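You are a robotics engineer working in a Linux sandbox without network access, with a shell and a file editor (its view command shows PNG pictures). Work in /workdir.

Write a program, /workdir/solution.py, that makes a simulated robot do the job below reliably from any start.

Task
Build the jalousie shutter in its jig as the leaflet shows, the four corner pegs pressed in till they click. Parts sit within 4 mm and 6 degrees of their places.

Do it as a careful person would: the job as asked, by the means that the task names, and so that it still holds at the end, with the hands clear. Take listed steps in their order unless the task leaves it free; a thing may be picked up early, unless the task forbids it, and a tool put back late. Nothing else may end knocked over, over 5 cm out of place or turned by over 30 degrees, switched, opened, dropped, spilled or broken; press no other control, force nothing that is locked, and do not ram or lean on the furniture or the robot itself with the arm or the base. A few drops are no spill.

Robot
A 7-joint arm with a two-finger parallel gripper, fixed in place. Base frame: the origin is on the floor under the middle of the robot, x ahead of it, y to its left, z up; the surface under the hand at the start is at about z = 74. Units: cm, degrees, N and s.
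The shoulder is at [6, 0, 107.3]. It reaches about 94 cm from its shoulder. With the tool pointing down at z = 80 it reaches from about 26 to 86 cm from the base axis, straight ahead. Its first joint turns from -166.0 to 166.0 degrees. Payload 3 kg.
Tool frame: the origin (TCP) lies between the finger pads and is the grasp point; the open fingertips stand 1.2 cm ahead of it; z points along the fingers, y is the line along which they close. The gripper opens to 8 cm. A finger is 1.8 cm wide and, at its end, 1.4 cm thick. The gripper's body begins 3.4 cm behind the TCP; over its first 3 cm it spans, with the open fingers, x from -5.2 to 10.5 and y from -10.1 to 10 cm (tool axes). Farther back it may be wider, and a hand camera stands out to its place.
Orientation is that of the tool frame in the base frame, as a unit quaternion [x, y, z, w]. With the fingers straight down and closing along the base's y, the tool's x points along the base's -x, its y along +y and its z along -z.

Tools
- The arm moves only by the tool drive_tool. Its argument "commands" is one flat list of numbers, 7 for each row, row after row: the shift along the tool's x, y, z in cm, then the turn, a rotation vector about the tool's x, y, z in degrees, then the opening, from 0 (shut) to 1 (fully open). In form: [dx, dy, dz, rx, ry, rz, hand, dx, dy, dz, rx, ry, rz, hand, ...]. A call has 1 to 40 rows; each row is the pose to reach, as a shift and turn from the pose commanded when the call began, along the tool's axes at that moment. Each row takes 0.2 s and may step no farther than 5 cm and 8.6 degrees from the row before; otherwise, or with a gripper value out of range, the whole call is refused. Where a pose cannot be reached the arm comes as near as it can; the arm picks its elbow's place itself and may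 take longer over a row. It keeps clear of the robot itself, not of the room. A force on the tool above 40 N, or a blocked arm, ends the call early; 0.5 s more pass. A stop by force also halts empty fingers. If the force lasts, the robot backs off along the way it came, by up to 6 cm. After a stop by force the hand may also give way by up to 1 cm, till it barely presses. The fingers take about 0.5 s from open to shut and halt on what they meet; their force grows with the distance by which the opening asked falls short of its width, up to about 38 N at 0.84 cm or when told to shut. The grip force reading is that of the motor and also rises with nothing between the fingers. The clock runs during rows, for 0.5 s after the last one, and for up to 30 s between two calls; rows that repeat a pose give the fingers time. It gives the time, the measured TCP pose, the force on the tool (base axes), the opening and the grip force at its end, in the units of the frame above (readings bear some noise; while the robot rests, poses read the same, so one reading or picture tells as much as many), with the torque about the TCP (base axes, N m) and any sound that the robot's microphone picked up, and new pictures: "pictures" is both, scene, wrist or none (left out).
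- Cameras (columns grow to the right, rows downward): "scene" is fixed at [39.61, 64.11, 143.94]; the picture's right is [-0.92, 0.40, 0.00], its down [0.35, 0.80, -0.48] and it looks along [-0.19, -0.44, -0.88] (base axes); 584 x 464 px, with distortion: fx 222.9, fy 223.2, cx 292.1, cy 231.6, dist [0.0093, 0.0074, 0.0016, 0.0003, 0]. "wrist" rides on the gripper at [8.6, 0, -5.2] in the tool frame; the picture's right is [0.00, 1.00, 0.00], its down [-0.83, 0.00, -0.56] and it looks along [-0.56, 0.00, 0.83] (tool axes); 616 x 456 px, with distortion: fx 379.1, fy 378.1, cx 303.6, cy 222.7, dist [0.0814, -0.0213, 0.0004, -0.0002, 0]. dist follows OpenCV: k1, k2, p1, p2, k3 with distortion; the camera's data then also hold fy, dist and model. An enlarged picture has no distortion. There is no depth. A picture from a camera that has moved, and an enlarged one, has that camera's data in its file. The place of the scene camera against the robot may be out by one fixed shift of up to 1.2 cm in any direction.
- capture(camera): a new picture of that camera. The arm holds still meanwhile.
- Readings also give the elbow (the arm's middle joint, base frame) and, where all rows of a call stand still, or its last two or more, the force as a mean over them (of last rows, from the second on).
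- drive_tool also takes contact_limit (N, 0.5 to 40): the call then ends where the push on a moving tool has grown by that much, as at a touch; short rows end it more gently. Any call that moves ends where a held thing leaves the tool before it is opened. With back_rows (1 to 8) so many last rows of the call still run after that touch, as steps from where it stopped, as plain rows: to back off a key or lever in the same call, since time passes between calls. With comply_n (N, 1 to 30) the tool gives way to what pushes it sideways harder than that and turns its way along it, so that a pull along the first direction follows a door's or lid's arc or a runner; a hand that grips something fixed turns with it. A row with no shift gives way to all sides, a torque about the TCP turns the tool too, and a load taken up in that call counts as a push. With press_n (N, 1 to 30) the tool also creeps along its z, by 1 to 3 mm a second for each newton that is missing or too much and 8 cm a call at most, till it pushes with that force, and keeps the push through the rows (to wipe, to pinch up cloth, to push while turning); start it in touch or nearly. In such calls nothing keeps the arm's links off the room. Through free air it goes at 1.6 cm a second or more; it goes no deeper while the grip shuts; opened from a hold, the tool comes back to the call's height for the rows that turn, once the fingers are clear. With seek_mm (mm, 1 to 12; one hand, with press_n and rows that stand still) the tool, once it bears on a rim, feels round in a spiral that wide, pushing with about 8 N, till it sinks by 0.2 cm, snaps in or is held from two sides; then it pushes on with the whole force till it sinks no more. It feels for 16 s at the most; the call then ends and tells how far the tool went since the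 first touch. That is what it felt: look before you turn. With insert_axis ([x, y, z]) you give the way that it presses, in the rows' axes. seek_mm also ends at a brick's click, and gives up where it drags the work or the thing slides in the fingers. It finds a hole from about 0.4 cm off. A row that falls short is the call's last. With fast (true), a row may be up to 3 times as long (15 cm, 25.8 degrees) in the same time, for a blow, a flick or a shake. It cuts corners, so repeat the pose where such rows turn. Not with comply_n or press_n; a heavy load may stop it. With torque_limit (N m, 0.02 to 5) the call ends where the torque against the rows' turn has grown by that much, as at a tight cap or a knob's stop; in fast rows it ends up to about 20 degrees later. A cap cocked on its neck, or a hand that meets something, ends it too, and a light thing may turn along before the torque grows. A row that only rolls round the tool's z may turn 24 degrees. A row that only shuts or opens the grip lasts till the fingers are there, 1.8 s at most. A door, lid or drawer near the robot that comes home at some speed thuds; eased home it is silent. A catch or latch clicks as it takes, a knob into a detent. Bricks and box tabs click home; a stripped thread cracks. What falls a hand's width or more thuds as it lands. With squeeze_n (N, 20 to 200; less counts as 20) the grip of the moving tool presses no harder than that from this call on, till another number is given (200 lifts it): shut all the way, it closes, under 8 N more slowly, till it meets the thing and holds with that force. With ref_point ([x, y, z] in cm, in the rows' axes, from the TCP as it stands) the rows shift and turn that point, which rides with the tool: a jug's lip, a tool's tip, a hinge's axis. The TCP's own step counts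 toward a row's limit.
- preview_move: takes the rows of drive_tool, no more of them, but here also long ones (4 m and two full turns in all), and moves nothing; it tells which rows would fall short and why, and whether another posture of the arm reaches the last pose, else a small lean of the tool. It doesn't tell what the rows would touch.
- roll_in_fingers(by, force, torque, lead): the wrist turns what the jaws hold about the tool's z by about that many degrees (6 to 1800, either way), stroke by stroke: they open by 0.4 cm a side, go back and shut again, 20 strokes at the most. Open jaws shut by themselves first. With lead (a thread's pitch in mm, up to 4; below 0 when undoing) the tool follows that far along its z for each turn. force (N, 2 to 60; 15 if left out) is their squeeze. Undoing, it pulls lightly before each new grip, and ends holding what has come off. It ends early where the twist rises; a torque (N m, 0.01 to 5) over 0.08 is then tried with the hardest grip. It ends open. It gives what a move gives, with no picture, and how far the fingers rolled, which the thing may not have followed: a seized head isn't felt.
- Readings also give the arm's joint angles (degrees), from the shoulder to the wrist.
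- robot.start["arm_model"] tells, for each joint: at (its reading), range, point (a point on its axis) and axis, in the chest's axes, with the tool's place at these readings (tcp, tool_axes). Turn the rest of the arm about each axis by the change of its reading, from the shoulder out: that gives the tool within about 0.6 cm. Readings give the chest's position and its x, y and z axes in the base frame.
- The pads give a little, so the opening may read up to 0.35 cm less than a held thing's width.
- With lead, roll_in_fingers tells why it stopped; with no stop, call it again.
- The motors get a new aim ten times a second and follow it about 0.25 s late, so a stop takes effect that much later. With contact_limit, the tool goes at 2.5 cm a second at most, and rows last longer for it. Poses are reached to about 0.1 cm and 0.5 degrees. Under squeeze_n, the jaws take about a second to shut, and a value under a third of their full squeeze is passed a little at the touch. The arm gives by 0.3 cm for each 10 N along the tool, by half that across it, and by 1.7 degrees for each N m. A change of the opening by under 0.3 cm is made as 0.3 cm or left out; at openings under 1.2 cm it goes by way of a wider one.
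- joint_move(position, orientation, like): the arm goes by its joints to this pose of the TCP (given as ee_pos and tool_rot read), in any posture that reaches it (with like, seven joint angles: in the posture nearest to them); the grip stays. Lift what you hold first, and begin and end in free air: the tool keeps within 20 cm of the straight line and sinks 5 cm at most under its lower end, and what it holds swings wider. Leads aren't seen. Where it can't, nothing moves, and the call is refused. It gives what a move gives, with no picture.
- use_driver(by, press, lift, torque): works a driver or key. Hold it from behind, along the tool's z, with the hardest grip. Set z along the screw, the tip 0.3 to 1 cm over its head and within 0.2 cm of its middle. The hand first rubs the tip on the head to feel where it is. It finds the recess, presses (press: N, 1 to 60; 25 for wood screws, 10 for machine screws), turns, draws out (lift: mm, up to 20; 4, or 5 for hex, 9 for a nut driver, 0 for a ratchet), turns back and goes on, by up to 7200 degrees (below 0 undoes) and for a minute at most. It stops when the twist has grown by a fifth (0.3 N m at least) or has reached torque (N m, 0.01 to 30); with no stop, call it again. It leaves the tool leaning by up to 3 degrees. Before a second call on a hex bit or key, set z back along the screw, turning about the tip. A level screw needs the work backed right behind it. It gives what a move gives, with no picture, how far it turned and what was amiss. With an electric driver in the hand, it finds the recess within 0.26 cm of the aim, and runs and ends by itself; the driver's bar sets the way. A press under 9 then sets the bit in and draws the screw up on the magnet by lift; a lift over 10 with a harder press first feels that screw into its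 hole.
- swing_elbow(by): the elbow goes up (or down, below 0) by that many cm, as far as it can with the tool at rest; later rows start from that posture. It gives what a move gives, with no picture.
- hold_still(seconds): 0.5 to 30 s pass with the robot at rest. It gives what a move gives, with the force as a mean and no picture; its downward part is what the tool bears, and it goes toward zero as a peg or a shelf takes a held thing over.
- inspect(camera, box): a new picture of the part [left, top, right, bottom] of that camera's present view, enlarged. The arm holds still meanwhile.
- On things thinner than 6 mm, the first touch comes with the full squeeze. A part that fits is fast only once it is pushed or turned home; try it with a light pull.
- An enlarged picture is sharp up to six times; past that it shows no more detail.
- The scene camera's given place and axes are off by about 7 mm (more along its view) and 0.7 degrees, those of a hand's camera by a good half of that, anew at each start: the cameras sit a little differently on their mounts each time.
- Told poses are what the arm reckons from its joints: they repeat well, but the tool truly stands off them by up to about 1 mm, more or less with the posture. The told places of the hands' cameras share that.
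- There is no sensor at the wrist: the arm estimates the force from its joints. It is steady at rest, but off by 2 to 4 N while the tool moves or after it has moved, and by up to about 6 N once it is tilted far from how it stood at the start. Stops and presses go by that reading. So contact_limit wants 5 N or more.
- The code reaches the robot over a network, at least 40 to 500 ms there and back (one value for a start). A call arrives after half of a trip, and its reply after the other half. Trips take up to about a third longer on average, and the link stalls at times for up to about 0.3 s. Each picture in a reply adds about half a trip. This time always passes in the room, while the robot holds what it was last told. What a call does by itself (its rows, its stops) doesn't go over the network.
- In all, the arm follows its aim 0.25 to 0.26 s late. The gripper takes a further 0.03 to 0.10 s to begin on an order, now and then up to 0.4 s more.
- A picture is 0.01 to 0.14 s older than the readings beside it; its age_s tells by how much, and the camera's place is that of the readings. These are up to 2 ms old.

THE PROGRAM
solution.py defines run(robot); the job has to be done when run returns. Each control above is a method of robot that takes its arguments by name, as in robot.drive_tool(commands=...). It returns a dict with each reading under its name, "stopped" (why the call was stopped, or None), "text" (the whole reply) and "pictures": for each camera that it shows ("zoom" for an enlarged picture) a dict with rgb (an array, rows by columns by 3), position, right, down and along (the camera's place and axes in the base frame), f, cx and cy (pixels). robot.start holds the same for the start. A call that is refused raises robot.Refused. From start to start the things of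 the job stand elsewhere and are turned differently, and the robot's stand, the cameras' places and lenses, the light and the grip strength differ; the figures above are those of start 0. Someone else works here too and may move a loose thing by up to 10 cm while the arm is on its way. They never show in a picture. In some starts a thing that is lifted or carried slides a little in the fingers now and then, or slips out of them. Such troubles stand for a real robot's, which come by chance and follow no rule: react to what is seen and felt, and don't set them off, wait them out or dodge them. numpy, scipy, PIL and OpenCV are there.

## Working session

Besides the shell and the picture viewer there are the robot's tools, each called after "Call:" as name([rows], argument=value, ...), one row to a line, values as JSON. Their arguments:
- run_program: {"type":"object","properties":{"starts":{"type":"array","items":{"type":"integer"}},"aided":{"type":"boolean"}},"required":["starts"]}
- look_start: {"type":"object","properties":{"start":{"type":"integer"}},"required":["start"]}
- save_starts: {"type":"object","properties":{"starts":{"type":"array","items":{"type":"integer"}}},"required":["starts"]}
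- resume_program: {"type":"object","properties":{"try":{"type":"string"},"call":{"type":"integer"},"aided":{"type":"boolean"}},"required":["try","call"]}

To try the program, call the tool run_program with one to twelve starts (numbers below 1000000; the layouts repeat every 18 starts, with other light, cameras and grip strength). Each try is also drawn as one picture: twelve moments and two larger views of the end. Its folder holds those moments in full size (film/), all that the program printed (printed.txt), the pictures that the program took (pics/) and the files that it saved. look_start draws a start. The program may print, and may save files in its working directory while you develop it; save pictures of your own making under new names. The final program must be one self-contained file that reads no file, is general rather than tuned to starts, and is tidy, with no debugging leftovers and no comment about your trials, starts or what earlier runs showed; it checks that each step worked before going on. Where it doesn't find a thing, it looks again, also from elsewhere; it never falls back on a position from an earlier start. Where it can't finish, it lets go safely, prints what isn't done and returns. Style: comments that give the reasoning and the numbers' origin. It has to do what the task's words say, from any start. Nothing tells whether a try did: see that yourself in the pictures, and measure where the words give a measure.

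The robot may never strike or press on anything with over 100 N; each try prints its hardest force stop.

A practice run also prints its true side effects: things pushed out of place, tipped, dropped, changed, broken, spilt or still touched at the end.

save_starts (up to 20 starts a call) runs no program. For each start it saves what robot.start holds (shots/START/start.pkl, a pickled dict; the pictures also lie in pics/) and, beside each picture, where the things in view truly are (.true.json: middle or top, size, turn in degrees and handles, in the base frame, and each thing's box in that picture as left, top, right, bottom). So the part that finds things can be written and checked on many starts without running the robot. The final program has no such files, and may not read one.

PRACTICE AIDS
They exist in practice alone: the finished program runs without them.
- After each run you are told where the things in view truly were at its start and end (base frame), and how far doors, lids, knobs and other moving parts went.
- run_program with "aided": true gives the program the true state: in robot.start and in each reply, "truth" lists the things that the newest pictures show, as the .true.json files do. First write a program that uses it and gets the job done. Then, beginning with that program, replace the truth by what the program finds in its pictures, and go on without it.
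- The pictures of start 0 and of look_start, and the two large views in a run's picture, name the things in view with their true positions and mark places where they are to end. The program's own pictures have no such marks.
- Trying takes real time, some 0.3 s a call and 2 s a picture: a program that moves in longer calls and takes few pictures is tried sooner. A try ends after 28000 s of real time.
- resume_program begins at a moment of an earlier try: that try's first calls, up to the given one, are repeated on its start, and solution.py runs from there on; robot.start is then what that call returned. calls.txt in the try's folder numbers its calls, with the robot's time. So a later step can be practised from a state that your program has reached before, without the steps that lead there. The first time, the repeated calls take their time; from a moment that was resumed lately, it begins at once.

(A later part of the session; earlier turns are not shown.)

Call:
run_program(starts=[12,13,14,15,16,17])

```text
start 12: the program ran to its end; ended at 611 s after 201 calls; force stops 0; side effects: none; picture: runs/043_start12/film.png
truly, at the start (base frame, cm): short blue rail middle [50.7, 21.7, 75.9], turned 52.0 degrees; slotted blue stile middle [20.8, 66.7, 75.9], turned 49.0 degrees; dark blue cover strip middle [11.9, 78.5, 74.5], turned 45.0 degrees; short blue rail middle [57.1, 23.9, 75.9], turned 45.0 degrees; slotted blue stile middle [16.4, 72.3, 75.9], turned 40.0 degrees; dark blue cover strip middle [5.8, 82.2, 74.5], turned 40.0 degrees; white slat middle [65.2, 41.7, 76.7], turned -67.0 degrees; white slat middle [66.1, 39.4, 76.7], turned -67.0 degrees; white slat middle [67.1, 37.2, 76.7], turned -67.0 degrees; white slat middle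 [68.0, 35.0, 76.7], turned -67.0 degrees; white slat middle [68.9, 32.8, 76.7], turned -67.0 degrees; white slat middle [69.8, 30.6, 76.7], turned -67.0 degrees; white slat middle [70.8, 28.4, 76.7], turned -67.0 degrees; white slat middle [71.7, 26.2, 76.7], turned -67.0 degrees; white slat middle [72.6, 23.9, 76.7], turned -67.0 degrees; corner peg middle [23.5, 42.9, 77.3], turned -48.0 degrees
truly, at the end (base frame, cm): short blue rail middle [30.1, 66.0, 76.8], turned 135.0 degrees; slotted blue stile middle [34.9, 49.1, 76.8], turned -45.0 degrees; dark blue cover strip middle [47.2, 61.2, 79.2], turned 135.0 degrees; short blue rail middle [51.9, 44.3, 76.8], turned -45.0 degrees; slotted blue stile middle [47.1, 61.3, 76.8], turned -45.0 degrees; dark blue cover strip middle [34.9, 49.1, 79.2], turned 135.0 degrees; white slat middle [33.3, 62.9, 76.9], turned -45.0 degrees; white slat middle [35.2, 61.0, 76.9], turned -45.0 degrees; white slat middle [37.2, 59.1, 76.9], turned -45.0 degrees; white slat middle [39.1, 57.1, 76.9], turned -45.0 degrees; white slat middle [40.9, 55.2, 76.9], turned -45.0 degrees; white slat middle [42.9, 53.3, 76.9], turned -45.0 degrees; white slat middle [44.8, 51.4, 76.9], turned -45.0 degrees; white slat middle [46.7, 49.5, 76.9], turned -45.0 degrees; white slat middle [48.6, 47.6, 76.9], turned -45.0 degrees; corner peg middle [23.5, 42.9, 77.3], turned -48.0 degrees
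Looking again, as a stile slipped out of the fingers.
MISHAP t 136.8 pic 23 at [-22.52  -6.21   9.73  93.96]
down False [ 0.16  0.03  1.   -0.05  3.3   0.09] [1.3, -1.6, 1.3] [-0.21, 0.11, 0.07]
down False [ 0.12  0.07 -0.04  0.05 -0.15 -0.06] [-1.4, -4.2, 7.0] [-0.04, -0.16, -0.02]
slid [ 0.02  0.01 -0.5  -0.07 -0.19 -0.04] 0.84 0.97
slid [ 0.08 -0.02  0.64  0.    0.56  0.15] 0.35 0.48
slid [ 0.12 -0.02 -0.03  0.01  7.24  0.01] 0.48 1.0
Looking again, as the fingers could not get at the peg.
MISHAP t 585.4 pic 143 at [ 0.45 -8.67 32.28  0.21]
Looking again, as the fingers could not get at the peg.
MISHAP t 590.1 pic 144 at [  2.38 -22.87  35.07 -89.82]
Looking again, as the fingers could not get at the peg.
MISHAP t 592.0 pic 145 at [  2.34 -22.87  35.05 -90.11]
Looking again, as the fingers could not get at the peg.
MISHAP t 593.8 pic 146 at [  2.34 -22.87  35.05 -90.11]
Looking again, as the fingers could not get at the peg.
MISHAP t 595.6 pic 147 at [  2.33 -22.78  35.07 -90.11]
Looking again, as the fingers could not get at the peg.
MISHAP t 597.6 pic 148 at [  2.33 -22.78  35.07 -89.64]
Looking again, as the fingers could not get at the peg.
MISHAP t 599.5 pic 149 at [  2.36 -22.86  35.07 -90.16]
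Looking again, as the fingers could not get at the peg.
MISHAP t 601.4 pic 150 at [  2.36 -22.86  35.06 -90.16]
Looking again, as the fingers could not get at the peg.
MISHAP t 603.3 pic 151 at [  2.29 -22.78  35.09 -89.98]
Looking again, as the fingers could not get at the peg.
MISHAP t 605.2 pic 152 at [  2.28 -22.78  35.09 -89.98]
Looking again, as the fingers could not get at the peg.
MISHAP t 607.0 pic 153 at [  2.43 -22.85  34.98 -89.71]
Giving up, as the tries for the pegs are used up.
last [0.95, 0.89, 0.87, 0.9, 0.98, 0.98, 0.99, 0.99, 1.0, 0.99, 0.99, 0.99, 0.99, 0.96, 1.0]
Not done: 4 peg(s) not fitted.
end 610.5 35

start 13: the program ran to its end; ended at 626 s after 194 calls; force stops 0; side effects: none; picture: runs/043_start13/film.png
truly, at the start (base frame, cm): short blue rail middle [44.0, 23.0, 75.9], turned 46.0 degrees; slotted blue stile middle [23.9, 67.9, 75.9], turned 51.0 degrees; dark blue cover strip middle [14.9, 78.5, 74.5], turned 46.0 degrees; short blue rail middle [61.0, 21.0, 75.9], turned 40.0 degrees; slotted blue stile middle [17.0, 73.4, 75.9], turned 44.0 degrees; dark blue cover strip middle [6.3, 82.2, 74.5], turned 54.0 degrees; white slat middle [65.5, 46.1, 76.7], turned -45.0 degrees; white slat middle [67.2, 44.4, 76.7], turned -45.0 degrees; white slat middle [68.9, 42.7, 76.7], turned -45.0 degrees; white slat middle [70.6, 41.0, 76.7], turned -45.0 degrees; white slat middle [72.3, 39.3, 76.7], turned -45.0 degrees; white slat middle [73.9, 37.6, 76.7], turned -45.0 degrees; white slat middle [75.6, 35.9, 76.7], turned -45.0 degrees; white slat middle [77.3, 34.2, 76.7], turned -45.0 degrees; white slat middle [79.0, 32.5, 76.7], turned -45.0 degrees; corner peg middle [21.8, 48.9, 77.3], turned -53.0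 degrees
truly, at the end (base frame, cm): short blue rail middle [51.9, 44.3, 76.8], turned -45.0 degrees; slotted blue stile middle [34.9, 49.1, 76.8], turned -45.0 degrees; dark blue cover strip middle [47.0, 61.2, 79.2], turned 135.0 degrees; short blue rail middle [30.1, 66.0, 76.8], turned -45.0 degrees; slotted blue stile middle [47.1, 61.3, 76.8], turned -45.0 degrees; dark blue cover strip middle [34.9, 49.1, 79.2], turned 135.0 degrees; white slat middle [33.3, 62.9, 76.9], turned -45.0 degrees; white slat middle [35.2, 60.9, 76.9], turned -45.0 degrees; white slat middle [37.1, 59.0, 76.9], turned -45.0 degrees; white slat middle [39.0, 57.1, 76.9], turned -45.0 degrees; white slat middle [40.9, 55.1, 76.9], turned -45.0 degrees; white slat middle [42.9, 53.3, 76.9], turned -45.0 degrees; white slat middle [44.7, 51.4, 76.9], turned -45.0 degrees; white slat middle [46.6, 49.5, 76.9], turned -45.0 degrees; white slat middle [48.5, 47.5, 76.9], turned -45.0 degrees; corner peg middle [21.8, 48.9, 77.3], turned -53.0 degrees
plan stile 9.0 grasp [ 2.  -0.   1.1] lean (array([ 0.,  0., -0.]), np.float64(180.0)) [np.float64(2.8), 0.25]
slid [ 0.09 -0.01 -1.46 -0.15 19.79  0.11] 0.72 1.0
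slid [-0.    0.   -0.1   0.1   0.48 -0.06] 0.85 0.99
slid [ 0.01  0.02 -0.22 -0.03 -0.34  0.  ] 0.91 1.0
Looking again, as the fingers could not get at the peg.
MISHAP t 594.2 pic 140 at [ 0.41 -8.63 32.31 -0.1 ]
Looking again, as the fingers could not get at the peg.
MISHAP t 599.0 pic 141 at [ -3.19 -20.43  35.11 -89.67]
Looking again, as the fingers could not get at the peg.
MISHAP t 603.4 pic 143 at [  0.05 -13.59  35.04 -90.05]
Looking again, as the fingers could not get at the peg.
MISHAP t 605.8 pic 144 at [ -3.24 -20.31  35.06 -90.12]
Looking again, as the fingers could not get at the peg.
MISHAP t 607.8 pic 145 at [ -3.23 -20.4   35.08 -90.23]
Looking again, as the fingers could not get at the peg.
MISHAP t 609.8 pic 146 at [ -3.26 -20.31  35.07 -89.59]
Looking again, as the fingers could not get at the peg.
MISHAP t 611.8 pic 147 at [ -3.22 -20.4   35.08 -90.12]
Looking again, as the fingers could not get at the peg.
MISHAP t 616.2 pic 149 at [ -0.03 -13.51  35.08 -89.7 ]
Looking again, as the fingers could not get at the peg.
MISHAP t 618.6 pic 150 at [ -3.22 -20.35  35.06 -90.2 ]
Looking again, as the fingers could not get at the peg.
MISHAP t 620.7 pic 151 at [ -3.34 -20.38  35.06 -90.3 ]
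Looking again, as the fingers could not get at the peg.
MISHAP t 622.8 pic 152 at [ -3.24 -20.33  35.04 -90.11]
Giving up, as the tries for the pegs are used up.
last [0.97, 0.84, 0.88, 0.99, 0.98, 0.99, 0.98, 0.98, 0.98, 0.99, 0.98, 0.92, 0.7, 0.96, 0.99]
Not done: 4 peg(s) not fitted.
end 626.2 37

start 14: the program ran to its end; ended at 584 s after 192 calls; force stops 0; side effects: none; picture: runs/043_start14/film.png
truly, at the start (base frame, cm): short blue rail middle [44.2, 25.4, 75.9], turned 53.0 degrees; slotted blue stile middle [22.1, 68.7, 75.9], turned 46.0 degrees; dark blue cover strip middle [15.6, 80.0, 74.5], turned 40.0 degrees; short blue rail middle [59.1, 30.3, 75.9], turned 69.0 degrees; slotted blue stile middle [17.3, 72.1, 75.9], turned 44.0 degrees; dark blue cover strip middle [6.8, 80.7, 74.5], turned 43.0 degrees; white slat middle [67.4, 45.0, 76.7], turned -45.0 degrees; white slat middle [69.1, 43.3, 76.7], turned -45.0 degrees; white slat middle [70.8, 41.6, 76.7], turned -45.0 degrees; white slat middle [72.5, 39.9, 76.7], turned -45.0 degrees; white slat middle [74.2, 38.2, 76.7], turned -45.0 degrees; white slat middle [75.8, 36.5, 76.7], turned -45.0 degrees; white slat middle [77.5, 34.8, 76.7], turned -45.0 degrees; white slat middle [79.2, 33.1, 76.7], turned -45.0 degrees; white slat middle [80.9, 31.4, 76.7], turned -45.0 degrees; corner peg middle [22.7, 44.9, 77.3], turned -20.0 degrees
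truly, at the end (base frame, cm): short blue rail middle [30.2, 66.0, 76.8], turned -45.0 degrees; slotted blue stile middle [34.9, 49.1, 76.8], turned -45.0 degrees; dark blue cover strip middle [47.2, 61.3, 79.2], turned 135.0 degrees; short blue rail middle [51.9, 44.3, 76.8], turned 135.0 degrees; slotted blue stile middle [47.1, 61.3, 76.8], turned -45.0 degrees; dark blue cover strip middle [34.9, 49.1, 79.2], turned 135.0 degrees; white slat middle [33.3, 62.9, 76.9], turned -45.0 degrees; white slat middle [35.2, 60.9, 76.9], turned -45.0 degrees; white slat middle [37.1, 59.0, 76.9], turned -45.0 degrees; white slat middle [39.1, 57.2, 76.9], turned -45.0 degrees; white slat middle [41.0, 55.2, 76.9], turned -45.0 degrees; white slat middle [42.9, 53.3, 76.9], turned -45.0 degrees; white slat middle [44.8, 51.4, 76.9], turned -45.0 degrees; white slat middle [46.7, 49.5, 76.9], turned -45.0 degrees; white slat middle [48.7, 47.7, 76.9], turned -45.0 degrees; corner peg middle [22.7, 44.9, 77.3], turned -20.0 degrees
slid [-0.05 -0.04 -0.06  0.13 -0.08  0.03] 0.86 0.99
Looking again, as the fingers could not get at the peg.
MISHAP t 560.6 pic 141 at [ 0.51 -8.64 32.35  0.2 ]
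Looking again, as the fingers could not get at the peg.
MISHAP t 565.4 pic 142 at [ -0.26 -19.22  35.01 -90.07]
Looking again, as the fingers could not get at the peg.
MISHAP t 567.1 pic 143 at [ -0.33 -19.15  35.12 -90.11]
Looking again, as the fingers could not get at the peg.
MISHAP t 568.9 pic 144 at [ -0.33 -19.15  35.11 -90.11]
Looking again, as the fingers could not get at the peg.
MISHAP t 570.6 pic 145 at [ -0.32 -19.18  34.99 -90.07]
Looking again, as the fingers could not get at the peg.
MISHAP t 572.4 pic 146 at [ -0.27 -19.26  35.1  -90.16]
Looking again, as the fingers could not get at the peg.
MISHAP t 574.2 pic 147 at [ -0.36 -19.16  35.09 -89.59]
Looking again, as the fingers could not get at the peg.
MISHAP t 576.0 pic 148 at [ -0.37 -19.16  34.98 -90.11]
Looking again, as the fingers could not get at the peg.
MISHAP t 577.7 pic 149 at [ -0.34 -19.2   35.11 -90.16]
Looking again, as the fingers could not get at the peg.
MISHAP t 579.4 pic 150 at [ -0.25 -19.18  35.01 -90.13]
Looking again, as the fingers could not get at the peg.
MISHAP t 581.2 pic 151 at [ -0.33 -19.23  35.09 -90.07]
Giving up, as the tries for the pegs are used up.
last [0.97, 0.95, 0.91, 0.92, 0.98, 0.99, 0.98, 0.99, 0.98, 0.98, 0.98, 0.98, 0.97, 0.98, 1.0]
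Not done: 4 peg(s) not fitted.
end 584.1 32

start 15: the program ran to its end; ended at 686 s after 223 calls; force stops 0; side effects: none; picture: runs/043_start15/film.png
truly, at the start (base frame, cm): short blue rail middle [44.5, 26.2, 75.9], turned 51.0 degrees; slotted blue stile middle [22.7, 67.8, 75.9], turned 44.0 degrees; dark blue cover strip middle [15.7, 80.5, 74.5], turned 43.0 degrees; short blue rail middle [58.4, 25.9, 75.9], turned 43.0 degrees; slotted blue stile middle [17.0, 71.3, 75.9], turned 48.0 degrees; dark blue cover strip middle [6.2, 83.2, 74.5], turned 36.0 degrees; white slat middle [61.7, 39.4, 76.7], turned -12.0 degrees; white slat middle [64.1, 38.9, 76.7], turned -12.0 degrees; white slat middle [66.4, 38.4, 76.7], turned -12.0 degrees; white slat middle [68.8, 38.0, 76.7], turned -12.0 degrees; white slat middle [71.1, 37.5, 76.7], turned -12.0 degrees; white slat middle [73.5, 37.0, 76.7], turned -12.0 degrees; white slat middle [75.8, 36.5, 76.7], turned -12.0 degrees; white slat middle [78.2, 36.0, 76.7], turned -12.0 degrees; white slat middle [80.5, 35.6, 76.7], turned -12.0 degrees; corner peg middle [22.2, 54.2, 77.3], turned -56.0 degrees
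truly, at the end (base frame, cm): short blue rail middle [30.1, 66.0, 76.8], turned -45.0 degrees; slotted blue stile middle [34.8, 49.1, 76.8], turned -45.0 degrees; dark blue cover strip middle [47.1, 61.3, 79.2], turned 135.0 degrees; short blue rail middle [51.8, 44.3, 76.8], turned -45.0 degrees; slotted blue stile middle [47.1, 61.3, 76.8], turned -45.0 degrees; dark blue cover strip middle [34.9, 49.0, 79.2], turned 135.0 degrees; white slat middle [33.3, 62.8, 76.9], turned -45.0 degrees; white slat middle [35.2, 61.0, 76.9], turned -45.0 degrees; white slat middle [37.1, 59.0, 76.9], turned -45.0 degrees; white slat middle [39.0, 57.1, 76.9], turned -45.0 degrees; white slat middle [40.9, 55.2, 76.9], turned -45.0 degrees; white slat middle [42.8, 53.2, 76.9], turned -45.0 degrees; white slat middle [44.8, 51.4, 76.9], turned -45.0 degrees; white slat middle [46.7, 49.5, 76.9], turned -45.0 degrees; white slat middle [48.6, 47.6, 76.9], turned 135.0 degrees; corner peg middle [22.2, 54.2, 77.3], turned -56.0 degrees
short [-0.   -0.04  0.15 -0.04  0.75  0.26] [1.0, -2.7, 0.8] [-7.88 -0.01  1.34  7.92  0.08  1.53]
short [ 0.14  0.04  0.28  0.3   0.75 -0.07] [2.1, -1.8, 4.0] [-7.85 -0.04  1.62  7.95  0.04  1.91]
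short [0.08 0.01 0.17 0.1  0.56 0.55] [1.7, -1.4, 2.8] [-7.85 -0.04  1.67  7.95  0.07  1.77]
slat check [ 0.01 -0.    2.05 -0.79  0.2  -0.02] 0.5
push 1.8778768486868278
slat check [ 0.04  0.    2.06 -0.03 -0.41 -0.03] 0.49
push 2.442213009958552
slat check [  0.01   0.     1.28   0.55 -13.26  -0.03] 0.0
Looking again, as the slat does not lie in its slots.
MISHAP t 506.0 pic 129 at [ 10.81   1.53  18.35 -89.69]
hunt slat 0.73 [  11.78    0.02    3.92 -102.41  -94.83   26.33]
plan slat 20.6 grasp [ 5.   -0.    2.06] lean (array([ 0., 12., -0.]), np.float64(180.0)) [np.float64(0.6), 0.2]
Looking again, as a cover strip slipped out of the fingers.
MISHAP t 618.6 pic 152 at [-46.14 -14.6    6.2  -99.42]
Looking again, as the fingers could not get at the peg.
MISHAP t 661.5 pic 162 at [ 0.57 -8.68 32.34  0.03]
Looking again, as the fingers could not get at the peg.
MISHAP t 666.2 pic 163 at [ -6.75 -16.66  35.04 -89.73]
Looking again, as the fingers could not get at the peg.
MISHAP t 668.1 pic 164 at [ -6.73 -16.69  35.08 -90.1 ]
Looking again, as the fingers could not get at the peg.
MISHAP t 670.0 pic 165 at [ -6.73 -16.69  35.07 -90.1 ]
Looking again, as the fingers could not get at the peg.
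MISHAP t 671.9 pic 166 at [ -6.8  -16.61  35.09 -89.83]
Looking again, as the fingers could not get at the peg.
MISHAP t 673.7 pic 167 at [ -6.78 -16.61  35.08 -89.57]
Looking again, as the fingers could not get at the peg.
MISHAP t 675.6 pic 168 at [ -6.78 -16.67  35.06 -90.1 ]
Looking again, as the fingers could not get at the peg.
MISHAP t 677.5 pic 169 at [ -6.78 -16.67  35.06 -90.1 ]
Looking again, as the fingers could not get at the peg.
MISHAP t 679.3 pic 170 at [ -6.8  -16.67  35.05 -89.82]
Looking again, as the fingers could not get at the peg.
MISHAP t 681.2 pic 171 at [ -6.79 -16.66  35.06 -89.55]
Looking again, as the fingers could not get at the peg.
MISHAP t 683.0 pic 172 at [ -6.79 -16.66  35.06 -89.55]
Giving up, as the tries for the pegs are used up.
last [0.98, 0.9, 0.9, 0.9, 0.98, 0.98, 0.98, 0.98, 0.98, 0.99, 0.98, 0.99, 0.91, 0.98, 1.0]
Not done: 4 peg(s) not fitted.
end 686.1 40

start 16: the program ran to its end; ended at 642 s after 192 calls; force stops 0; side effects: none; picture: runs/043_start16/film.png
truly, at the start (base frame, cm): short blue rail middle [45.1, 24.0, 75.9], turned 47.0 degrees; slotted blue stile middle [25.9, 70.0, 75.9], turned 39.0 degrees; dark blue cover strip middle [15.1, 79.6, 74.5], turned 45.0 degrees; short blue rail middle [55.8, 23.6, 75.9], turned 47.0 degrees; slotted blue stile middle [18.6, 75.3, 75.9], turned 49.0 degrees; dark blue cover strip middle [5.9, 83.5, 74.5], turned 44.0 degrees; white slat middle [70.0, 43.7, 76.7], turned -85.0 degrees; white slat middle [70.2, 41.3, 76.7], turned -85.0 degrees; white slat middle [70.5, 38.9, 76.7], turned -85.0 degrees; white slat middle [70.7, 36.5, 76.7], turned -85.0 degrees; white slat middle [70.9, 34.1, 76.7], turned -85.0 degrees; white slat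 middle [71.1, 31.7, 76.7], turned -85.0 degrees; white slat middle [71.4, 29.3, 76.7], turned -85.0 degrees; white slat middle [71.6, 27.0, 76.7], turned -85.0 degrees; white slat middle [71.8, 24.6, 76.7], turned -85.0 degrees; corner peg middle [28.2, 47.2, 77.3], turned -51.0 degrees
truly, at the end (base frame, cm): short blue rail middle [30.2, 66.0, 76.8], turned -45.0 degrees; slotted blue stile middle [34.9, 49.1, 76.8], turned -45.0 degrees; dark blue cover strip middle [47.1, 61.3, 79.2], turned 135.0 degrees; short blue rail middle [51.9, 44.3, 76.8], turned -45.0 degrees; slotted blue stile middle [47.1, 61.3, 76.8], turned -45.0 degrees; dark blue cover strip middle [35.0, 49.1, 79.2], turned 135.0 degrees; white slat middle [33.3, 62.8, 76.9], turned -45.0 degrees; white slat middle [35.3, 61.0, 76.9], turned -45.0 degrees; white slat middle [37.2, 59.1, 76.9], turned -45.0 degrees; white slat middle [39.1, 57.2, 76.9], turned -45.0 degrees; white slat middle [40.9, 55.2, 76.9], turned -45.0 degrees; white slat middle [42.9, 53.3, 76.9], turned -45.0 degrees; white slat middle [44.8, 51.4, 76.9], turned -45.0 degrees; white slat middle [46.7, 49.5, 76.9], turned -45.0 degrees; white slat middle [48.7, 47.6, 76.9], turned -45.0 degrees; corner peg middle [28.2, 47.2, 77.3], turned -51.0 degrees
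Looking again, as the rail is no longer where it was.
MISHAP t 43.9 pic 5 at [ 27.47 -19.18   7.16   2.19]
plan stile 7.8 grasp [0.   0.   1.16] lean (array([-0., -4.,  0.]), np.float64(180.0)) [np.float64(2.8), 0.25]
slid [-0.01 -0.01  0.13  0.04  1.41  0.07] 0.87 1.0
slid [-0.01 -0.    0.04  0.02  1.86  0.04] 0.87 0.95
slid [-0.01 -0.02  0.22  0.03  0.11 -0.04] 0.91 1.0
slid [-0.01 -0.01  0.14  0.01  0.14 -0.03] 0.91 1.0
slid [ 0.   -0.01  0.17  0.01  0.17 -0.03] 0.9 1.0
Looking again, as the fingers could not get at the peg.
MISHAP t 613.3 pic 141 at [ 0.48 -8.66 32.27  0.08]
Looking again, as the fingers could not get at the peg.
MISHAP t 618.2 pic 142 at [  2.49 -16.91  34.99 -89.83]
Looking again, as the fingers could not get at the peg.
MISHAP t 620.4 pic 143 at [  2.54 -16.84  35.03 -90.23]
Looking again, as the fingers could not get at the peg.
MISHAP t 622.7 pic 144 at [  2.54 -16.84  35.03 -90.23]
Looking again, as the fingers could not get at the peg.
MISHAP t 624.9 pic 145 at [  2.44 -16.87  35.04 -90.23]
Looking again, as the fingers could not get at the peg.
MISHAP t 627.1 pic 146 at [  2.54 -16.82  35.06 -89.71]
Looking again, as the fingers could not get at the peg.
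MISHAP t 629.3 pic 147 at [  2.53 -16.81  35.16 -90.23]
Looking again, as the fingers could not get at the peg.
MISHAP t 631.5 pic 148 at [  2.54 -16.81  35.04 -90.23]
Looking again, as the fingers could not get at the peg.
MISHAP t 633.9 pic 149 at [  2.45 -16.86  35.05 -89.71]
Looking again, as the fingers could not get at the peg.
MISHAP t 636.1 pic 150 at [  2.6  -16.91  35.04 -90.23]
Looking again, as the fingers could not get at the peg.
MISHAP t 638.4 pic 151 at [  2.53 -16.84  35.02 -90.23]
Giving up, as the tries for the pegs are used up.
last [0.97, 0.94, 0.82, 0.97, 0.97, 0.98, 0.98, 0.99, 0.99, 0.98, 1.0, 0.99, 1.0, 0.91, 1.0]
Not done: 4 peg(s) not fitted.
end 641.8 32

start 17: the program ran to its end; ended at 617 s after 197 calls; force stops 0; side effects: none; picture: runs/043_start17/film.png
truly, at the start (base frame, cm): short blue rail middle [50.5, 17.8, 75.9], turned 49.0 degrees; slotted blue stile middle [23.6, 67.3, 75.9], turned 41.0 degrees; dark blue cover strip middle [12.1, 78.0, 74.5], turned 47.0 degrees; short blue rail middle [58.3, 23.1, 75.9], turned 57.0 degrees; slotted blue stile middle [16.9, 71.9, 75.9], turned 50.0 degrees; dark blue cover strip middle [9.8, 83.7, 74.5], turned 47.0 degrees; white slat middle [65.2, 39.2, 76.7], turned -18.0 degrees; white slat middle [67.5, 38.4, 76.7], turned -18.0 degrees; white slat middle [69.8, 37.7, 76.7], turned -18.0 degrees; white slat middle [72.1, 37.0, 76.7], turned -18.0 degrees; white slat middle [74.4, 36.3, 76.7], turned -18.0 degrees; white slat middle [76.6, 35.5, 76.7], turned -18.0 degrees; white slat middle [78.9, 34.8, 76.7], turned -18.0 degrees; white slat middle [81.2, 34.1, 76.7], turned -18.0 degrees; white slat middle [83.5, 33.4, 76.7], turned -18.0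 degrees; corner peg middle [25.1, 46.4, 77.3], turned -58.0 degrees
truly, at the end (base frame, cm): short blue rail middle [51.8, 44.3, 76.8], turned -45.0 degrees; slotted blue stile middle [34.8, 49.1, 76.8], turned -45.0 degrees; dark blue cover strip middle [47.0, 61.3, 79.2], turned 135.0 degrees; short blue rail middle [30.1, 66.0, 76.8], turned 135.0 degrees; slotted blue stile middle [47.1, 61.3, 76.8], turned -45.0 degrees; dark blue cover strip middle [34.9, 49.1, 79.2], turned 135.0 degrees; white slat middle [33.4, 62.9, 76.9], turned -45.0 degrees; white slat middle [35.2, 60.9, 76.9], turned -45.0 degrees; white slat middle [37.1, 59.0, 76.9], turned -45.0 degrees; white slat middle [39.0, 57.1, 76.9], turned -45.0 degrees; white slat middle [41.0, 55.2, 76.9], turned -45.0 degrees; white slat middle [42.9, 53.3, 76.9], turned -45.0 degrees; white slat middle [44.8, 51.4, 76.9], turned -45.0 degrees; white slat middle [46.8, 49.6, 76.9], turned -45.0 degrees; white slat middle [48.6, 47.6, 76.9], turned -45.0 degrees; corner peg middle [25.1, 46.4, 77.3], turned -58.0 degrees
plan stile 12.4 grasp [0.   0.   1.86] lean (array([-0., -4.,  0.]), np.float64(180.0)) [np.float64(2.8), 0.25]
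plan slat 8.5 grasp [-4.    0.    1.49] lean (array([  0., -20.,   0.]), np.float64(-0.0)) [np.float64(0.6), 0.2]
Looking again, as the fingers could not get at the peg.
MISHAP t 573.2 pic 139 at [ 0.47 -8.62 32.28 -0.15]
Looking again, as the fingers could not get at the peg.
MISHAP t 580.1 pic 141 at [  0.03 -13.51  35.09 -89.9 ]
Looking again, as the fingers could not get at the peg.
MISHAP t 584.6 pic 143 at [ -0.02 -13.5   35.05 -90.12]
Looking again, as the fingers could not get at the peg.
MISHAP t 589.1 pic 145 at [ -0.01 -13.5   35.08 -89.85]
Looking again, as the fingers could not get at the peg.
MISHAP t 593.7 pic 147 at [ -0.05 -13.55  35.07 -89.76]
Looking again, as the fingers could not get at the peg.
MISHAP t 598.2 pic 149 at [ -0.   -13.55  35.09 -89.87]
Looking again, as the fingers could not get at the peg.
MISHAP t 602.8 pic 151 at [ -0.   -13.53  35.1  -89.86]
Looking again, as the fingers could not get at the peg.
MISHAP t 605.0 pic 152 at [  0.84 -20.3   35.08 -89.74]
Looking again, as the fingers could not get at the peg.
MISHAP t 607.0 pic 153 at [  0.77 -20.39  35.08 -89.74]
Looking again, as the fingers could not get at the peg.
MISHAP t 611.1 pic 155 at [ -0.   -13.54  35.04 -89.78]
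Looking again, as the fingers could not get at the peg.
MISHAP t 613.5 pic 156 at [  0.9  -20.38  35.06 -89.84]
Giving up, as the tries for the pegs are used up.
last [0.94, 0.86, 0.6, 0.95, 0.98, 0.98, 0.97, 0.96, 0.97, 0.94, 0.89, 0.85, 0.62, 0.82, 1.0]
Not done: 4 peg(s) not fitted.
end 616.8 39
```

```bash
cd /workdir && cat dev/off.py && grep -n "=== step 15" runs/043_start1*/log.txt && diff <(sed -n '/def grasps/,/^class Hands/p' src_v3/e_hands.py) <(sed -n '/def grasps/,/^class Hands/p' src/e_hands.py); grep -n "def section" -A12 src/a_shapes.py; grep -n "def roll" -A8 src/a_shapes.py
```

```text
# offline bench from a saved state
import sys; sys.path.insert(0,'/workdir/dev')
from lib import *
def offline(path):
    d=pickle.load(open(path,'rb'))
    class R:
        start={'chest position':[0,0,107.3],'ee_pos':d['aim'][:3,3],'tool_rot':Rotation.from_matrix(d['aim'][:3,:3]).as_quat()}
    b=Builder(R); n=b.bench; N={'RAIL':RAIL,'STRIP':STRIP,'SLAT':SLAT,'PEG':PEG,'JIG':JIG,'S1':SLOTTED[1],'S-1':SLOTTED[-1],'S0':STILE}
    n.table=d['jig'][2,3]-PLATE; n.jig=Thing(JIG,d['jig']); n.seats={SLAT:d['seats'][0],PEG:d['seats'][1]}
    f=lambda ts:[Thing(N[k] if k in N else holder_shape(SLAT if k=='rack' else PEG,n.seats[SLAT if k=='rack' else PEG]),p) for k,p in ts]
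    n.built,n.loose,n.emptied=f(d['built']),f(d['loose']),f(d.get('emptied',[])); b.arm.shoulder=d['shoulder']; n.area=d['area'] if d['area'].ndim==2 else ConvexHull(d['area'][:,0]).equations
    return b
runs/043_start12/log.txt:594:=== step 15 peg 585.4 state 16
runs/043_start12/log.txt:599:=== step 15 peg 590.1 state 17
runs/043_start12/log.txt:604:=== step 15 peg 592.0 state 18
runs/043_start12/log.txt:609:=== step 15 peg 593.8 state 19
runs/043_start12/log.txt:614:=== step 15 peg 595.6 state 20
runs/043_start12/log.txt:619:=== step 15 peg 597.6 state 21
runs/043_start12/log.txt:624:=== step 15 peg 599.5 state 22
runs/043_start12/log.txt:629:=== step 15 peg 601.4 state 23
runs/043_start12/log.txt:634:=== step 15 peg 603.3 state 24
runs/043_start12/log.txt:639:=== step 15 peg 605.2 state 25
runs/043_start12/log.txt:644:=== step 15 peg 607.0 state 26
runs/043_start13/log.txt:589:=== step 15 peg 594.2 state 15
runs/043_start13/log.txt:594:=== step 15 peg 599.0 state 16
runs/043_start13/log.txt:599:=== step 15 peg 601.1 state 17
runs/043_start13/log.txt:607:=== step 15 peg 605.8 state 18
runs/043_start13/log.txt:612:=== step 15 peg 607.8 state 19
runs/043_start13/log.txt:617:=== step 15 peg 609.8 state 20
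runs/043_start13/log.txt:622:=== step 15 peg 611.8 state 21
runs/043_start13/log.txt:627:=== step 15 peg 613.9 state 22
runs/043_start13/log.txt:635:=== step 15 peg 618.6 state 23
runs/043_start13/log.txt:640:=== step 15 peg 620.7 state 24
runs/043_start13/log.txt:645:=== step 15 peg 622.8 state 25
runs/043_start14/log.txt:563:=== step 15 peg 560.6 state 15
runs/043_start14/log.txt:568:=== step 15 peg 565.4 state 16
runs/043_start14/log.txt:573:=== step 15 peg 567.1 state 17
runs/043_start14/log.txt:578:=== step 15 peg 568.9 state 18
runs/043_start14/log.txt:583:=== step 15 peg 570.6 state 19
runs/043_start14/log.txt:588:=== step 15 peg 572.4 state 20
runs/043_start14/log.txt:593:=== step 15 peg 574.2 state 21
runs/043_start14/log.txt:598:=== step 15 peg 576.0 state 22
runs/043_start14/log.txt:603:=== step 15 peg 577.7 state 23
runs/043_start14/log.txt:608:=== step 15 peg 579.4 state 24
runs/043_start14/log.txt:613:=== step 15 peg 581.2 state 25
runs/043_start15/log.txt:656:=== step 15 peg 661.5 state 17
runs/043_start15/log.txt:661:=== step 15 peg 666.2 state 18
runs/043_start15/log.txt:666:=== step 15 peg 668.1 state 19
runs/043_start15/log.txt:671:=== step 15 peg 670.0 state 20
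runs/043_start15/log.txt:676:=== step 15 peg 671.9 state 21
runs/043_start15/log.txt:681:=== step 15 peg 673.7 state 22
runs/043_start15/log.txt:686:=== step 15 peg 675.6 state 23
runs/043_start15/log.txt:691:=== step 15 peg 677.5 state 24
runs/043_start15/log.txt:696:=== step 15 peg 679.3 state 25
runs/043_start15/log.txt:701:=== step 15 peg 681.2 state 26
runs/043_start15/log.txt:706:=== step 15 peg 683.0 state 27
runs/043_start16/log.txt:576:=== step 15 peg 613.3 state 16
runs/043_start16/log.txt:581:=== step 15 peg 618.2 state 17
runs/043_start16/log.txt:586:=== step 15 peg 620.4 state 18
runs/043_start16/log.txt:591:=== step 15 peg 622.7 state 19
runs/043_start16/log.txt:596:=== step 15 peg 624.9 state 20
runs/043_start16/log.txt:601:=== step 15 peg 627.1 state 21
runs/043_start16/log.txt:606:=== step 15 peg 629.3 state 22
runs/043_start16/log.txt:611:=== step 15 peg 631.5 state 23
runs/043_start16/log.txt:616:=== step 15 peg 633.9 state 24
runs/043_start16/log.txt:621:=== step 15 peg 636.1 state 25
runs/043_start16/log.txt:626:=== step 15 peg 638.4 state 26
runs/043_start17/log.txt:592:=== step 15 peg 573.2 state 15
runs/043_start17/log.txt:597:=== step 15 peg 577.9 state 16
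runs/043_start17/log.txt:605:=== step 15 peg 582.4 state 17
runs/043_start17/log.txt:613:=== step 15 peg 586.9 state 18
runs/043_start17/log.txt:621:=== step 15 peg 591.4 state 19
runs/043_start17/log.txt:629:=== step 15 peg 596.0 state 20
runs/043_start17/log.txt:637:=== step 15 peg 600.6 state 21
runs/043_start17/log.txt:645:=== step 15 peg 605.0 state 22
runs/043_start17/log.txt:650:=== step 15 peg 607.0 state 23
runs/043_start17/log.txt:655:=== step 15 peg 608.9 state 24
runs/043_start17/log.txt:663:=== step 15 peg 613.5 state 25
10a11,12
>     # A peg is round, so it can be taken from any side, but the pads' groove wants it upright.
>     yaws, leans = (range(0, 360, 15), [0]) if part.shape is PEG else ((0, 180), range(-24, 25, 4))
12c14
<             (0, 180), range(-24, 25, 4), *map(enumerate, (grip.offsets, grip.bites, plays))):
---
>             yaws, leans, *map(enumerate, (grip.offsets, grip.bites, plays))):
267:    def section(self):
268-        """Its width and height as it lies."""
269-        return self.shape.size[[2, 1]] if self.roll() % 180 else self.shape.size[1:]
270-
271-
272-def holder_shape(part, seats):
273-    """A holder with parts in these seats. The rack shows by its slats, the block by itself too."""
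274-    name, boxes = ('rack', RACK_BOXES) if part is SLAT else ('block', BLOCK_BOXES)
275-    if not seats:
276-        return Shape(name, 'wood', boxes, box_edges(boxes), [])
277-    edges = np.vstack([part.edges + np.r_[seat[:3, 3], np.zeros(10)] for seat in seats])
278-    solids = np.vstack([boxes] + [part.boxes + seat[:3, 3] for seat in seats])
279-    if part is SLAT:
263:    def roll(self):
264-        """The quarter turns about its length, in degrees, by which it lies off its feet."""
265-        return max((0, 90, 180, 270), key=lambda roll: (self.pose @ turn(x=roll))[2, 2])
266-
267-    def section(self):
268-        """Its width and height as it lies."""
269-        return self.shape.size[[2, 1]] if self.roll() % 180 else self.shape.size[1:]
270-
271-
```

```bash
cd /workdir && cat src/a_shapes.py
```

```text
"""Builds the jalousie shutter: rails, stiles, slats, cover strips, corner pegs.

Everything is found by laying wire models of the parts over the hand camera's pictures. The jig
leaves about 1 mm of play, so the camera's mount is calibrated on the jig first, and before each
placing the held part and the jig are measured in one and the same picture.

Units are cm, degrees and N. Poses are 4 x 4 matrices. The jig's frame has its origin in the middle
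of the plate's top, x along the long side to the robot's right and y away from the robot. A part's
frame has its origin in the part's middle, x along it and z up.
"""
import contextlib
import itertools

import cv2
import numpy as np
from numpy.linalg import inv, norm
from scipy.spatial import ConvexHull
from scipy.spatial.transform import Rotation


# ---------------------------------------------------------------------------------------------
# Poses
# ---------------------------------------------------------------------------------------------

def shift(x=0.0, y=0.0, z=0.0):
    pose = np.eye(4)
    pose[:3, 3] = x, y, z
    return pose


def turn(x=0.0, y=0.0, z=0.0):
    pose = np.eye(4)
    pose[:3, :3] = Rotation.from_rotvec([x, y, z], degrees=True).as_matrix()
    return pose


def from_six(six):
    """The pose for a shift and a rotation vector, or the poses for rows of them."""
    six = np.array(six, float)
    poses = np.tile(np.eye(4), (*six.shape[:-1], 1, 1))
    poses[..., :3, 3] = six[..., :3]
    poses[..., :3, :3] = Rotation.from_rotvec(six[..., 3:], degrees=True).as_matrix()
    return poses


def offset(origin, pose):
    """Shift and rotation vector that lead from origin to pose, along origin's axes."""
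    step = inv(origin) @ pose
    return np.r_[step[:3, 3], Rotation.from_matrix(step[:3, :3]).as_rotvec(degrees=True)]


def apply(pose, points):
    return np.asarray(points, float) @ pose[:3, :3].T + pose[:3, 3]


def apply_each(poses, points):
    return points @ poses[:, :3, :3].transpose(0, 2, 1) + poses[:, None, :3, 3]


def bearing(vector):
    return np.degrees(np.arctan2(vector[1], vector[0]))


def wrap(angle, low=-180.0):
    return (angle - low) % 360 + low


def raised(pose, by):
    return shift(z=by) @ pose


def at_height(pose, z):
    return raised(pose, z - pose[2, 3])


def box_distance(points, boxes):
    """Distance of each point from the nearest of the boxes [[low, high], ...]; below 0 inside."""
    beyond = np.maximum(boxes[:, 0] - points[:, None], points[:, None] - boxes[:, 1])
    return (norm(np.maximum(beyond, 0), axis=2) + np.minimum(beyond.max(2), 0)).min(1)


def behind(points, eye, boxes, margin):
    """Which points the boxes, grown by margin, hide from the eye."""
    ray = (eye - points)[:, None] + 1e-9
    near = (boxes[:, 0] - margin - points[:, None]) / ray
    far = (boxes[:, 1] + margin - points[:, None]) / ray
    enter, leave = np.minimum(near, far).max(2), np.maximum(near, far).min(2)
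    return ((leave > np.maximum(enter, 0)) & (enter < 1)).any(1)


# ---------------------------------------------------------------------------------------------
# The kit. Its measures were taken from close pictures of the parts.
# ---------------------------------------------------------------------------------------------

PLATE = 1.0                      # thickness of the jig's plate
FRAME = 3.8                      # height of rails and stiles; their half laps are half of it
POST = 4.2                       # the corner posts stand 0.4 over the frame and hold the strips too
HOLE_X, HOLE_Y = 15.3, 8.6       # peg holes, which are also the middle lines of rails and stiles
HOLE_RADIUS = 0.45
SLOT_LEAN = 40.0                 # the leaflet shows the slats leaning to the right, to +x
SLOT_WIDTH = 0.68
SLOTS = -10.8 + 2.7 * np.arange(9)       # x of each slot's middle line at the height SLOT_LEVEL
SLOT_LEVEL = 2.05                        # there a seated slat has its middle
SHANK, SHANK_WIDTH = 4.4, 0.8             # of a peg
RACK_PITCH, PEG_PITCH = 2.4, 4.0
SAMPLE = 0.1                     # spacing of the points on a wire model's edges
X, Y, Z = np.eye(3)


def box(x, y, z):
    return np.sort(np.array([x, y, z], float).T, axis=0)


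def centred(size):
    return np.array([-np.array(size) / 2, np.array(size) / 2])


def line(start, end, normal, other=None, smooth=False):
    """Samples of an edge, as rows of point, tangent, the normals of its two faces and a flag.

    A smooth edge is a facet's border on a round thing: it only shows as the outline.
    """
    start, end = np.array(start, float), np.array(end, float)
    length = norm(end - start)
    count = max(1, round(length / SAMPLE))
    points = start + (np.arange(count)[:, None] + 0.5) / count * (end - start)
    rest = np.r_[(end - start) / length, normal, normal if other is None else other, smooth]
    return np.hstack([points, np.tile(rest, (count, 1))])


def box_edges(boxes, rounding=0.0):
    """The convex edges of the solid that the boxes make up; rounded ones seem to lie a bit inward."""
    rows = []
    for (low, high), axis, a, b in itertools.product(boxes, range(3), (-1, 1), (-1, 1)):
        along, first, second = np.roll(np.eye(3), -axis, axis=0)
        first, second = a * first, b * second
        middle, half = (low + high) / 2, (high - low) / 2
        corner = middle + (first + second) * half
        edge = line(corner - along * half, corner + along * half, first, second)
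        for side in (first - second, second - first):
            edge = edge[box_distance(edge[:, :3] + 0.01 * side, boxes) > 0]
        edge[:, :3] -= rounding * (first + second)
        rows.append(edge)
    return np.vstack(rows)


def ring(centre, radius, face, flank=None, smooth=False):
    """A level circle between two faces whose normals are given as (outward, upward)."""
    rows = []
    for angle in np.linspace(0, 2 * np.pi, round(2 * np.pi * radius / SAMPLE), endpoint=False):
        out = np.cos(angle) * X + np.sin(angle) * Y
        normals = [n[0] * out + n[1] * Z for n in (face, flank or face)]
        rows.append(np.r_[centre + radius * out, np.cross(Z, out), *normals, smooth])
    return np.array(rows)


def cylinder(radius, low, high, count=36):
    rows = []
    for angle in np.arange(count) * 2 * np.pi / count:
        before, out, after = (np.cos(a) * X + np.sin(a) * Y
                              for a in angle + np.array([-1, 0, 1]) * np.pi / count)
        rows.append(line(radius * out + low * Z, radius * out + high * Z, before, after, True))
    return np.vstack(rows)


def holes(x, low, high):
    return np.vstack([ring(np.array([end * x, 0, z]), HOLE_RADIUS, (0, up))
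                      for end in (-1, 1) for z, up in ((low, -1), (high, 1))])


class Shape:
    """A wire model: edge samples, boxes for what it hides or blocks, points that show its colour."""

    def __init__(self, name, colour, boxes, edges, core):
        self.name, self.colour = name, colour
        self.boxes, self.edges, self.core = np.array(boxes), edges, np.array(core, float)
        self.corners = np.array([corner for low, high in self.boxes for corner in itertools.product(*zip(low, high))])
        self.size = np.ptp(self.corners, axis=0)


def along_x(half, y=(0.0,), z=0.0):
    return [(x, across, z) for x in np.linspace(-half, half, 9) for across in y]


def rail_shape():
    boxes = np.array([box((-10, 10), (-1.7, 1.7), (-1.9, 0)), box((-7.15, 7.15), (-1.7, 1.7), (0, 1.9))])
    edges = np.vstack([box_edges(boxes), holes(HOLE_Y, -1.9, 0)])
    return Shape('rail', 'blue', boxes, edges, along_x(7.0, (-1.0, 1.0), -0.5))


def stile_shape(side):
    """A stile whose slots open to side * y and lean to +x; side 0 leaves the slots out."""
    boxes = np.array([box((-17, 17), (-1.4, 1.4), (0, 1.9)), box((-13.57, 13.57), (-1.4, 1.4), (-1.9, 0))])
    edges = np.vstack([box_edges(boxes), holes(HOLE_X, 0, 1.9)])
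    if side:
        # A slot is 0.9 deep. Its mouth runs from 0.75 to 2.0 past the slot's middle, and the
        # overhanging lip stands at 0.88, 0.1 under the top.
        mouth = ((edges[:, None, 0] - SLOTS > 0.7) & (edges[:, None, 0] - SLOTS < 2.05)).any(1)
        edges = edges[~(mouth & (side * edges[:, 1] > 1.3) & (edges[:, 2] > 1.8))]
        lips = [line((x + 0.88, side * 0.6, 1.8), (x + 0.88, side * 1.3, 1.8), Z) for x in SLOTS]
        backs = [line((x + 0.95, side * 0.5, 1.9), (x + 1.65, side * 0.5, 1.9), Z) for x in SLOTS]
        edges = np.vstack([edges, *lips, *backs])
    return Shape('stile', 'blue', boxes, edges, along_x(14.0, (-0.6, 0.6), 1.2))


def strip_shape():
    boxes = np.array([centred((34, 2.8, 1.0))])
    edges = np.vstack([box_edges(boxes), holes(HOLE_X, -0.5, 0.5)])
    return Shape('cover strip', 'blue', boxes, edges, along_x(14.0, (-0.6, 0.6)))


def slat_shape():
    boxes = np.array([centred((15.8, 0.6, 3.8))])
    edges = box_edges(boxes, 0.012)
    edges[abs(edges[:, 3]) < 0.5, 12] = 1        # rounded by 1 mm, the short edges are only crisp as outlines
    return Shape('slat', 'white', boxes, edges, along_x(7.0, z=1.2))


def peg_shape():
    # The shank is 0.8 by 4.4, the head 1.6 by 1.4, chamfered to 1.2 at its top.
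    boxes = [box((-0.35, 0.35), (-0.35, 0.35), (-2.9, 1.5)), box((-0.7, 0.7), (-0.7, 0.7), (1.5, 2.9))]
    edges = np.vstack([cylinder(0.8, 1.55, 2.55), cylinder(0.4, -2.5, 1.5),
                       ring(2.9 * Z, 0.6, (0, 1), (0.83, 0.55)),
                       ring(2.6 * Z, 0.8, (0.83, 0.55), (1, 0), True),
                       ring(1.5 * Z, 0.8, (1, 0), (0, -1)),
                       ring(-2.9 * Z, 0.29, (0.95, -0.3), (0, -1))])
    return Shape('peg', 'wood', boxes, edges, [(0, 0, z) for z in (-2, -1, 0, 1, 1.7, 2.1, 2.5)])


def jig_shape():
    boxes = [box((-18.4, 18.4), (-11.4, 11.4), (-PLATE, 0))]
    for end in (-1, 1):
        boxes.append(box((end * 12.9, end * 13.5), (-3, 3), (0, 0.3)))
        for side in (-1, 1):
            boxes.append(box((end * 17.1, end * 18.3), (side * 7.1, side * 11.3), (0, POST)))
            boxes.append(box((end * 14.1, end * 17.1), (side * 10.1, side * 11.3), (0, POST)))
    boxes = np.array(boxes)
    return Shape('jig', 'wood', boxes, box_edges(boxes, 0.025), along_x(16.0, (-9.0, 0.0, 9.0)))


RAIL, STRIP, SLAT, PEG, JIG = rail_shape(), strip_shape(), slat_shape(), peg_shape(), jig_shape()
STILE, SLOTTED = stile_shape(0), {side: stile_shape(side) for side in (-1, 1)}
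KIT = {RAIL: 2, STILE: 2, SLAT: 9, STRIP: 2, PEG: 4}
# The holders, with their origins on the table. Slats stand on the rack's floor, 0.8 up, between
# teeth; pegs stand 0.4 up in their block.
RACK_BOXES = np.array([box((-5.0, 5.0), (-11.1, 11.1), (0, 1.85))])
BLOCK_BOXES = np.array([box((-7.7, 7.7), (-1.7, 1.7), (0, 2.6))])
RACK_SEATS = [shift(0, RACK_PITCH * (i - 4), 0.8 + 1.9) for i in range(9)]
BLOCK_SEATS = [shift(PEG_PITCH * (i - 1.5), 0, 0.4 + 2.9) for i in range(4)]


class Thing:
    def __init__(self, shape, pose):
        self.shape, self.pose = shape, pose

    @property
    def corners(self):
        return apply(self.pose, self.shape.corners)

    def distance(self, points):
        return box_distance(apply(inv(self.pose), points), self.shape.boxes)

    def roll(self):
        """The quarter turns about its length, in degrees, by which it lies off its feet."""
        return max((0, 90, 180, 270), key=lambda roll: (self.pose @ turn(x=roll))[2, 2])

    def section(self):
        """Its width and height as it lies."""
        return self.shape.size[[2, 1]] if self.roll() % 180 else self.shape.size[1:]


def holder_shape(part, seats):
    """A holder with parts in these seats. The rack shows by its slats, the block by itself too."""
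    name, boxes = ('rack', RACK_BOXES) if part is SLAT else ('block', BLOCK_BOXES)
    if not seats:
        return Shape(name, 'wood', boxes, box_edges(boxes), [])
    edges = np.vstack([part.edges + np.r_[seat[:3, 3], np.zeros(10)] for seat in seats])
    solids = np.vstack([boxes] + [part.boxes + seat[:3, 3] for seat in seats])
    if part is SLAT:
        edges, core = edges[edges[:, 2] > 3.0], np.vstack([apply(s, part.core[::2]) for s in seats])
    else:
        edges, core = np.vstack([edges[edges[:, 2] > 2.7], box_edges(boxes)]), along_x(6.8, (-0.8, 0.8), 2)
    return Shape(name, part.colour, solids, edges, core)
```

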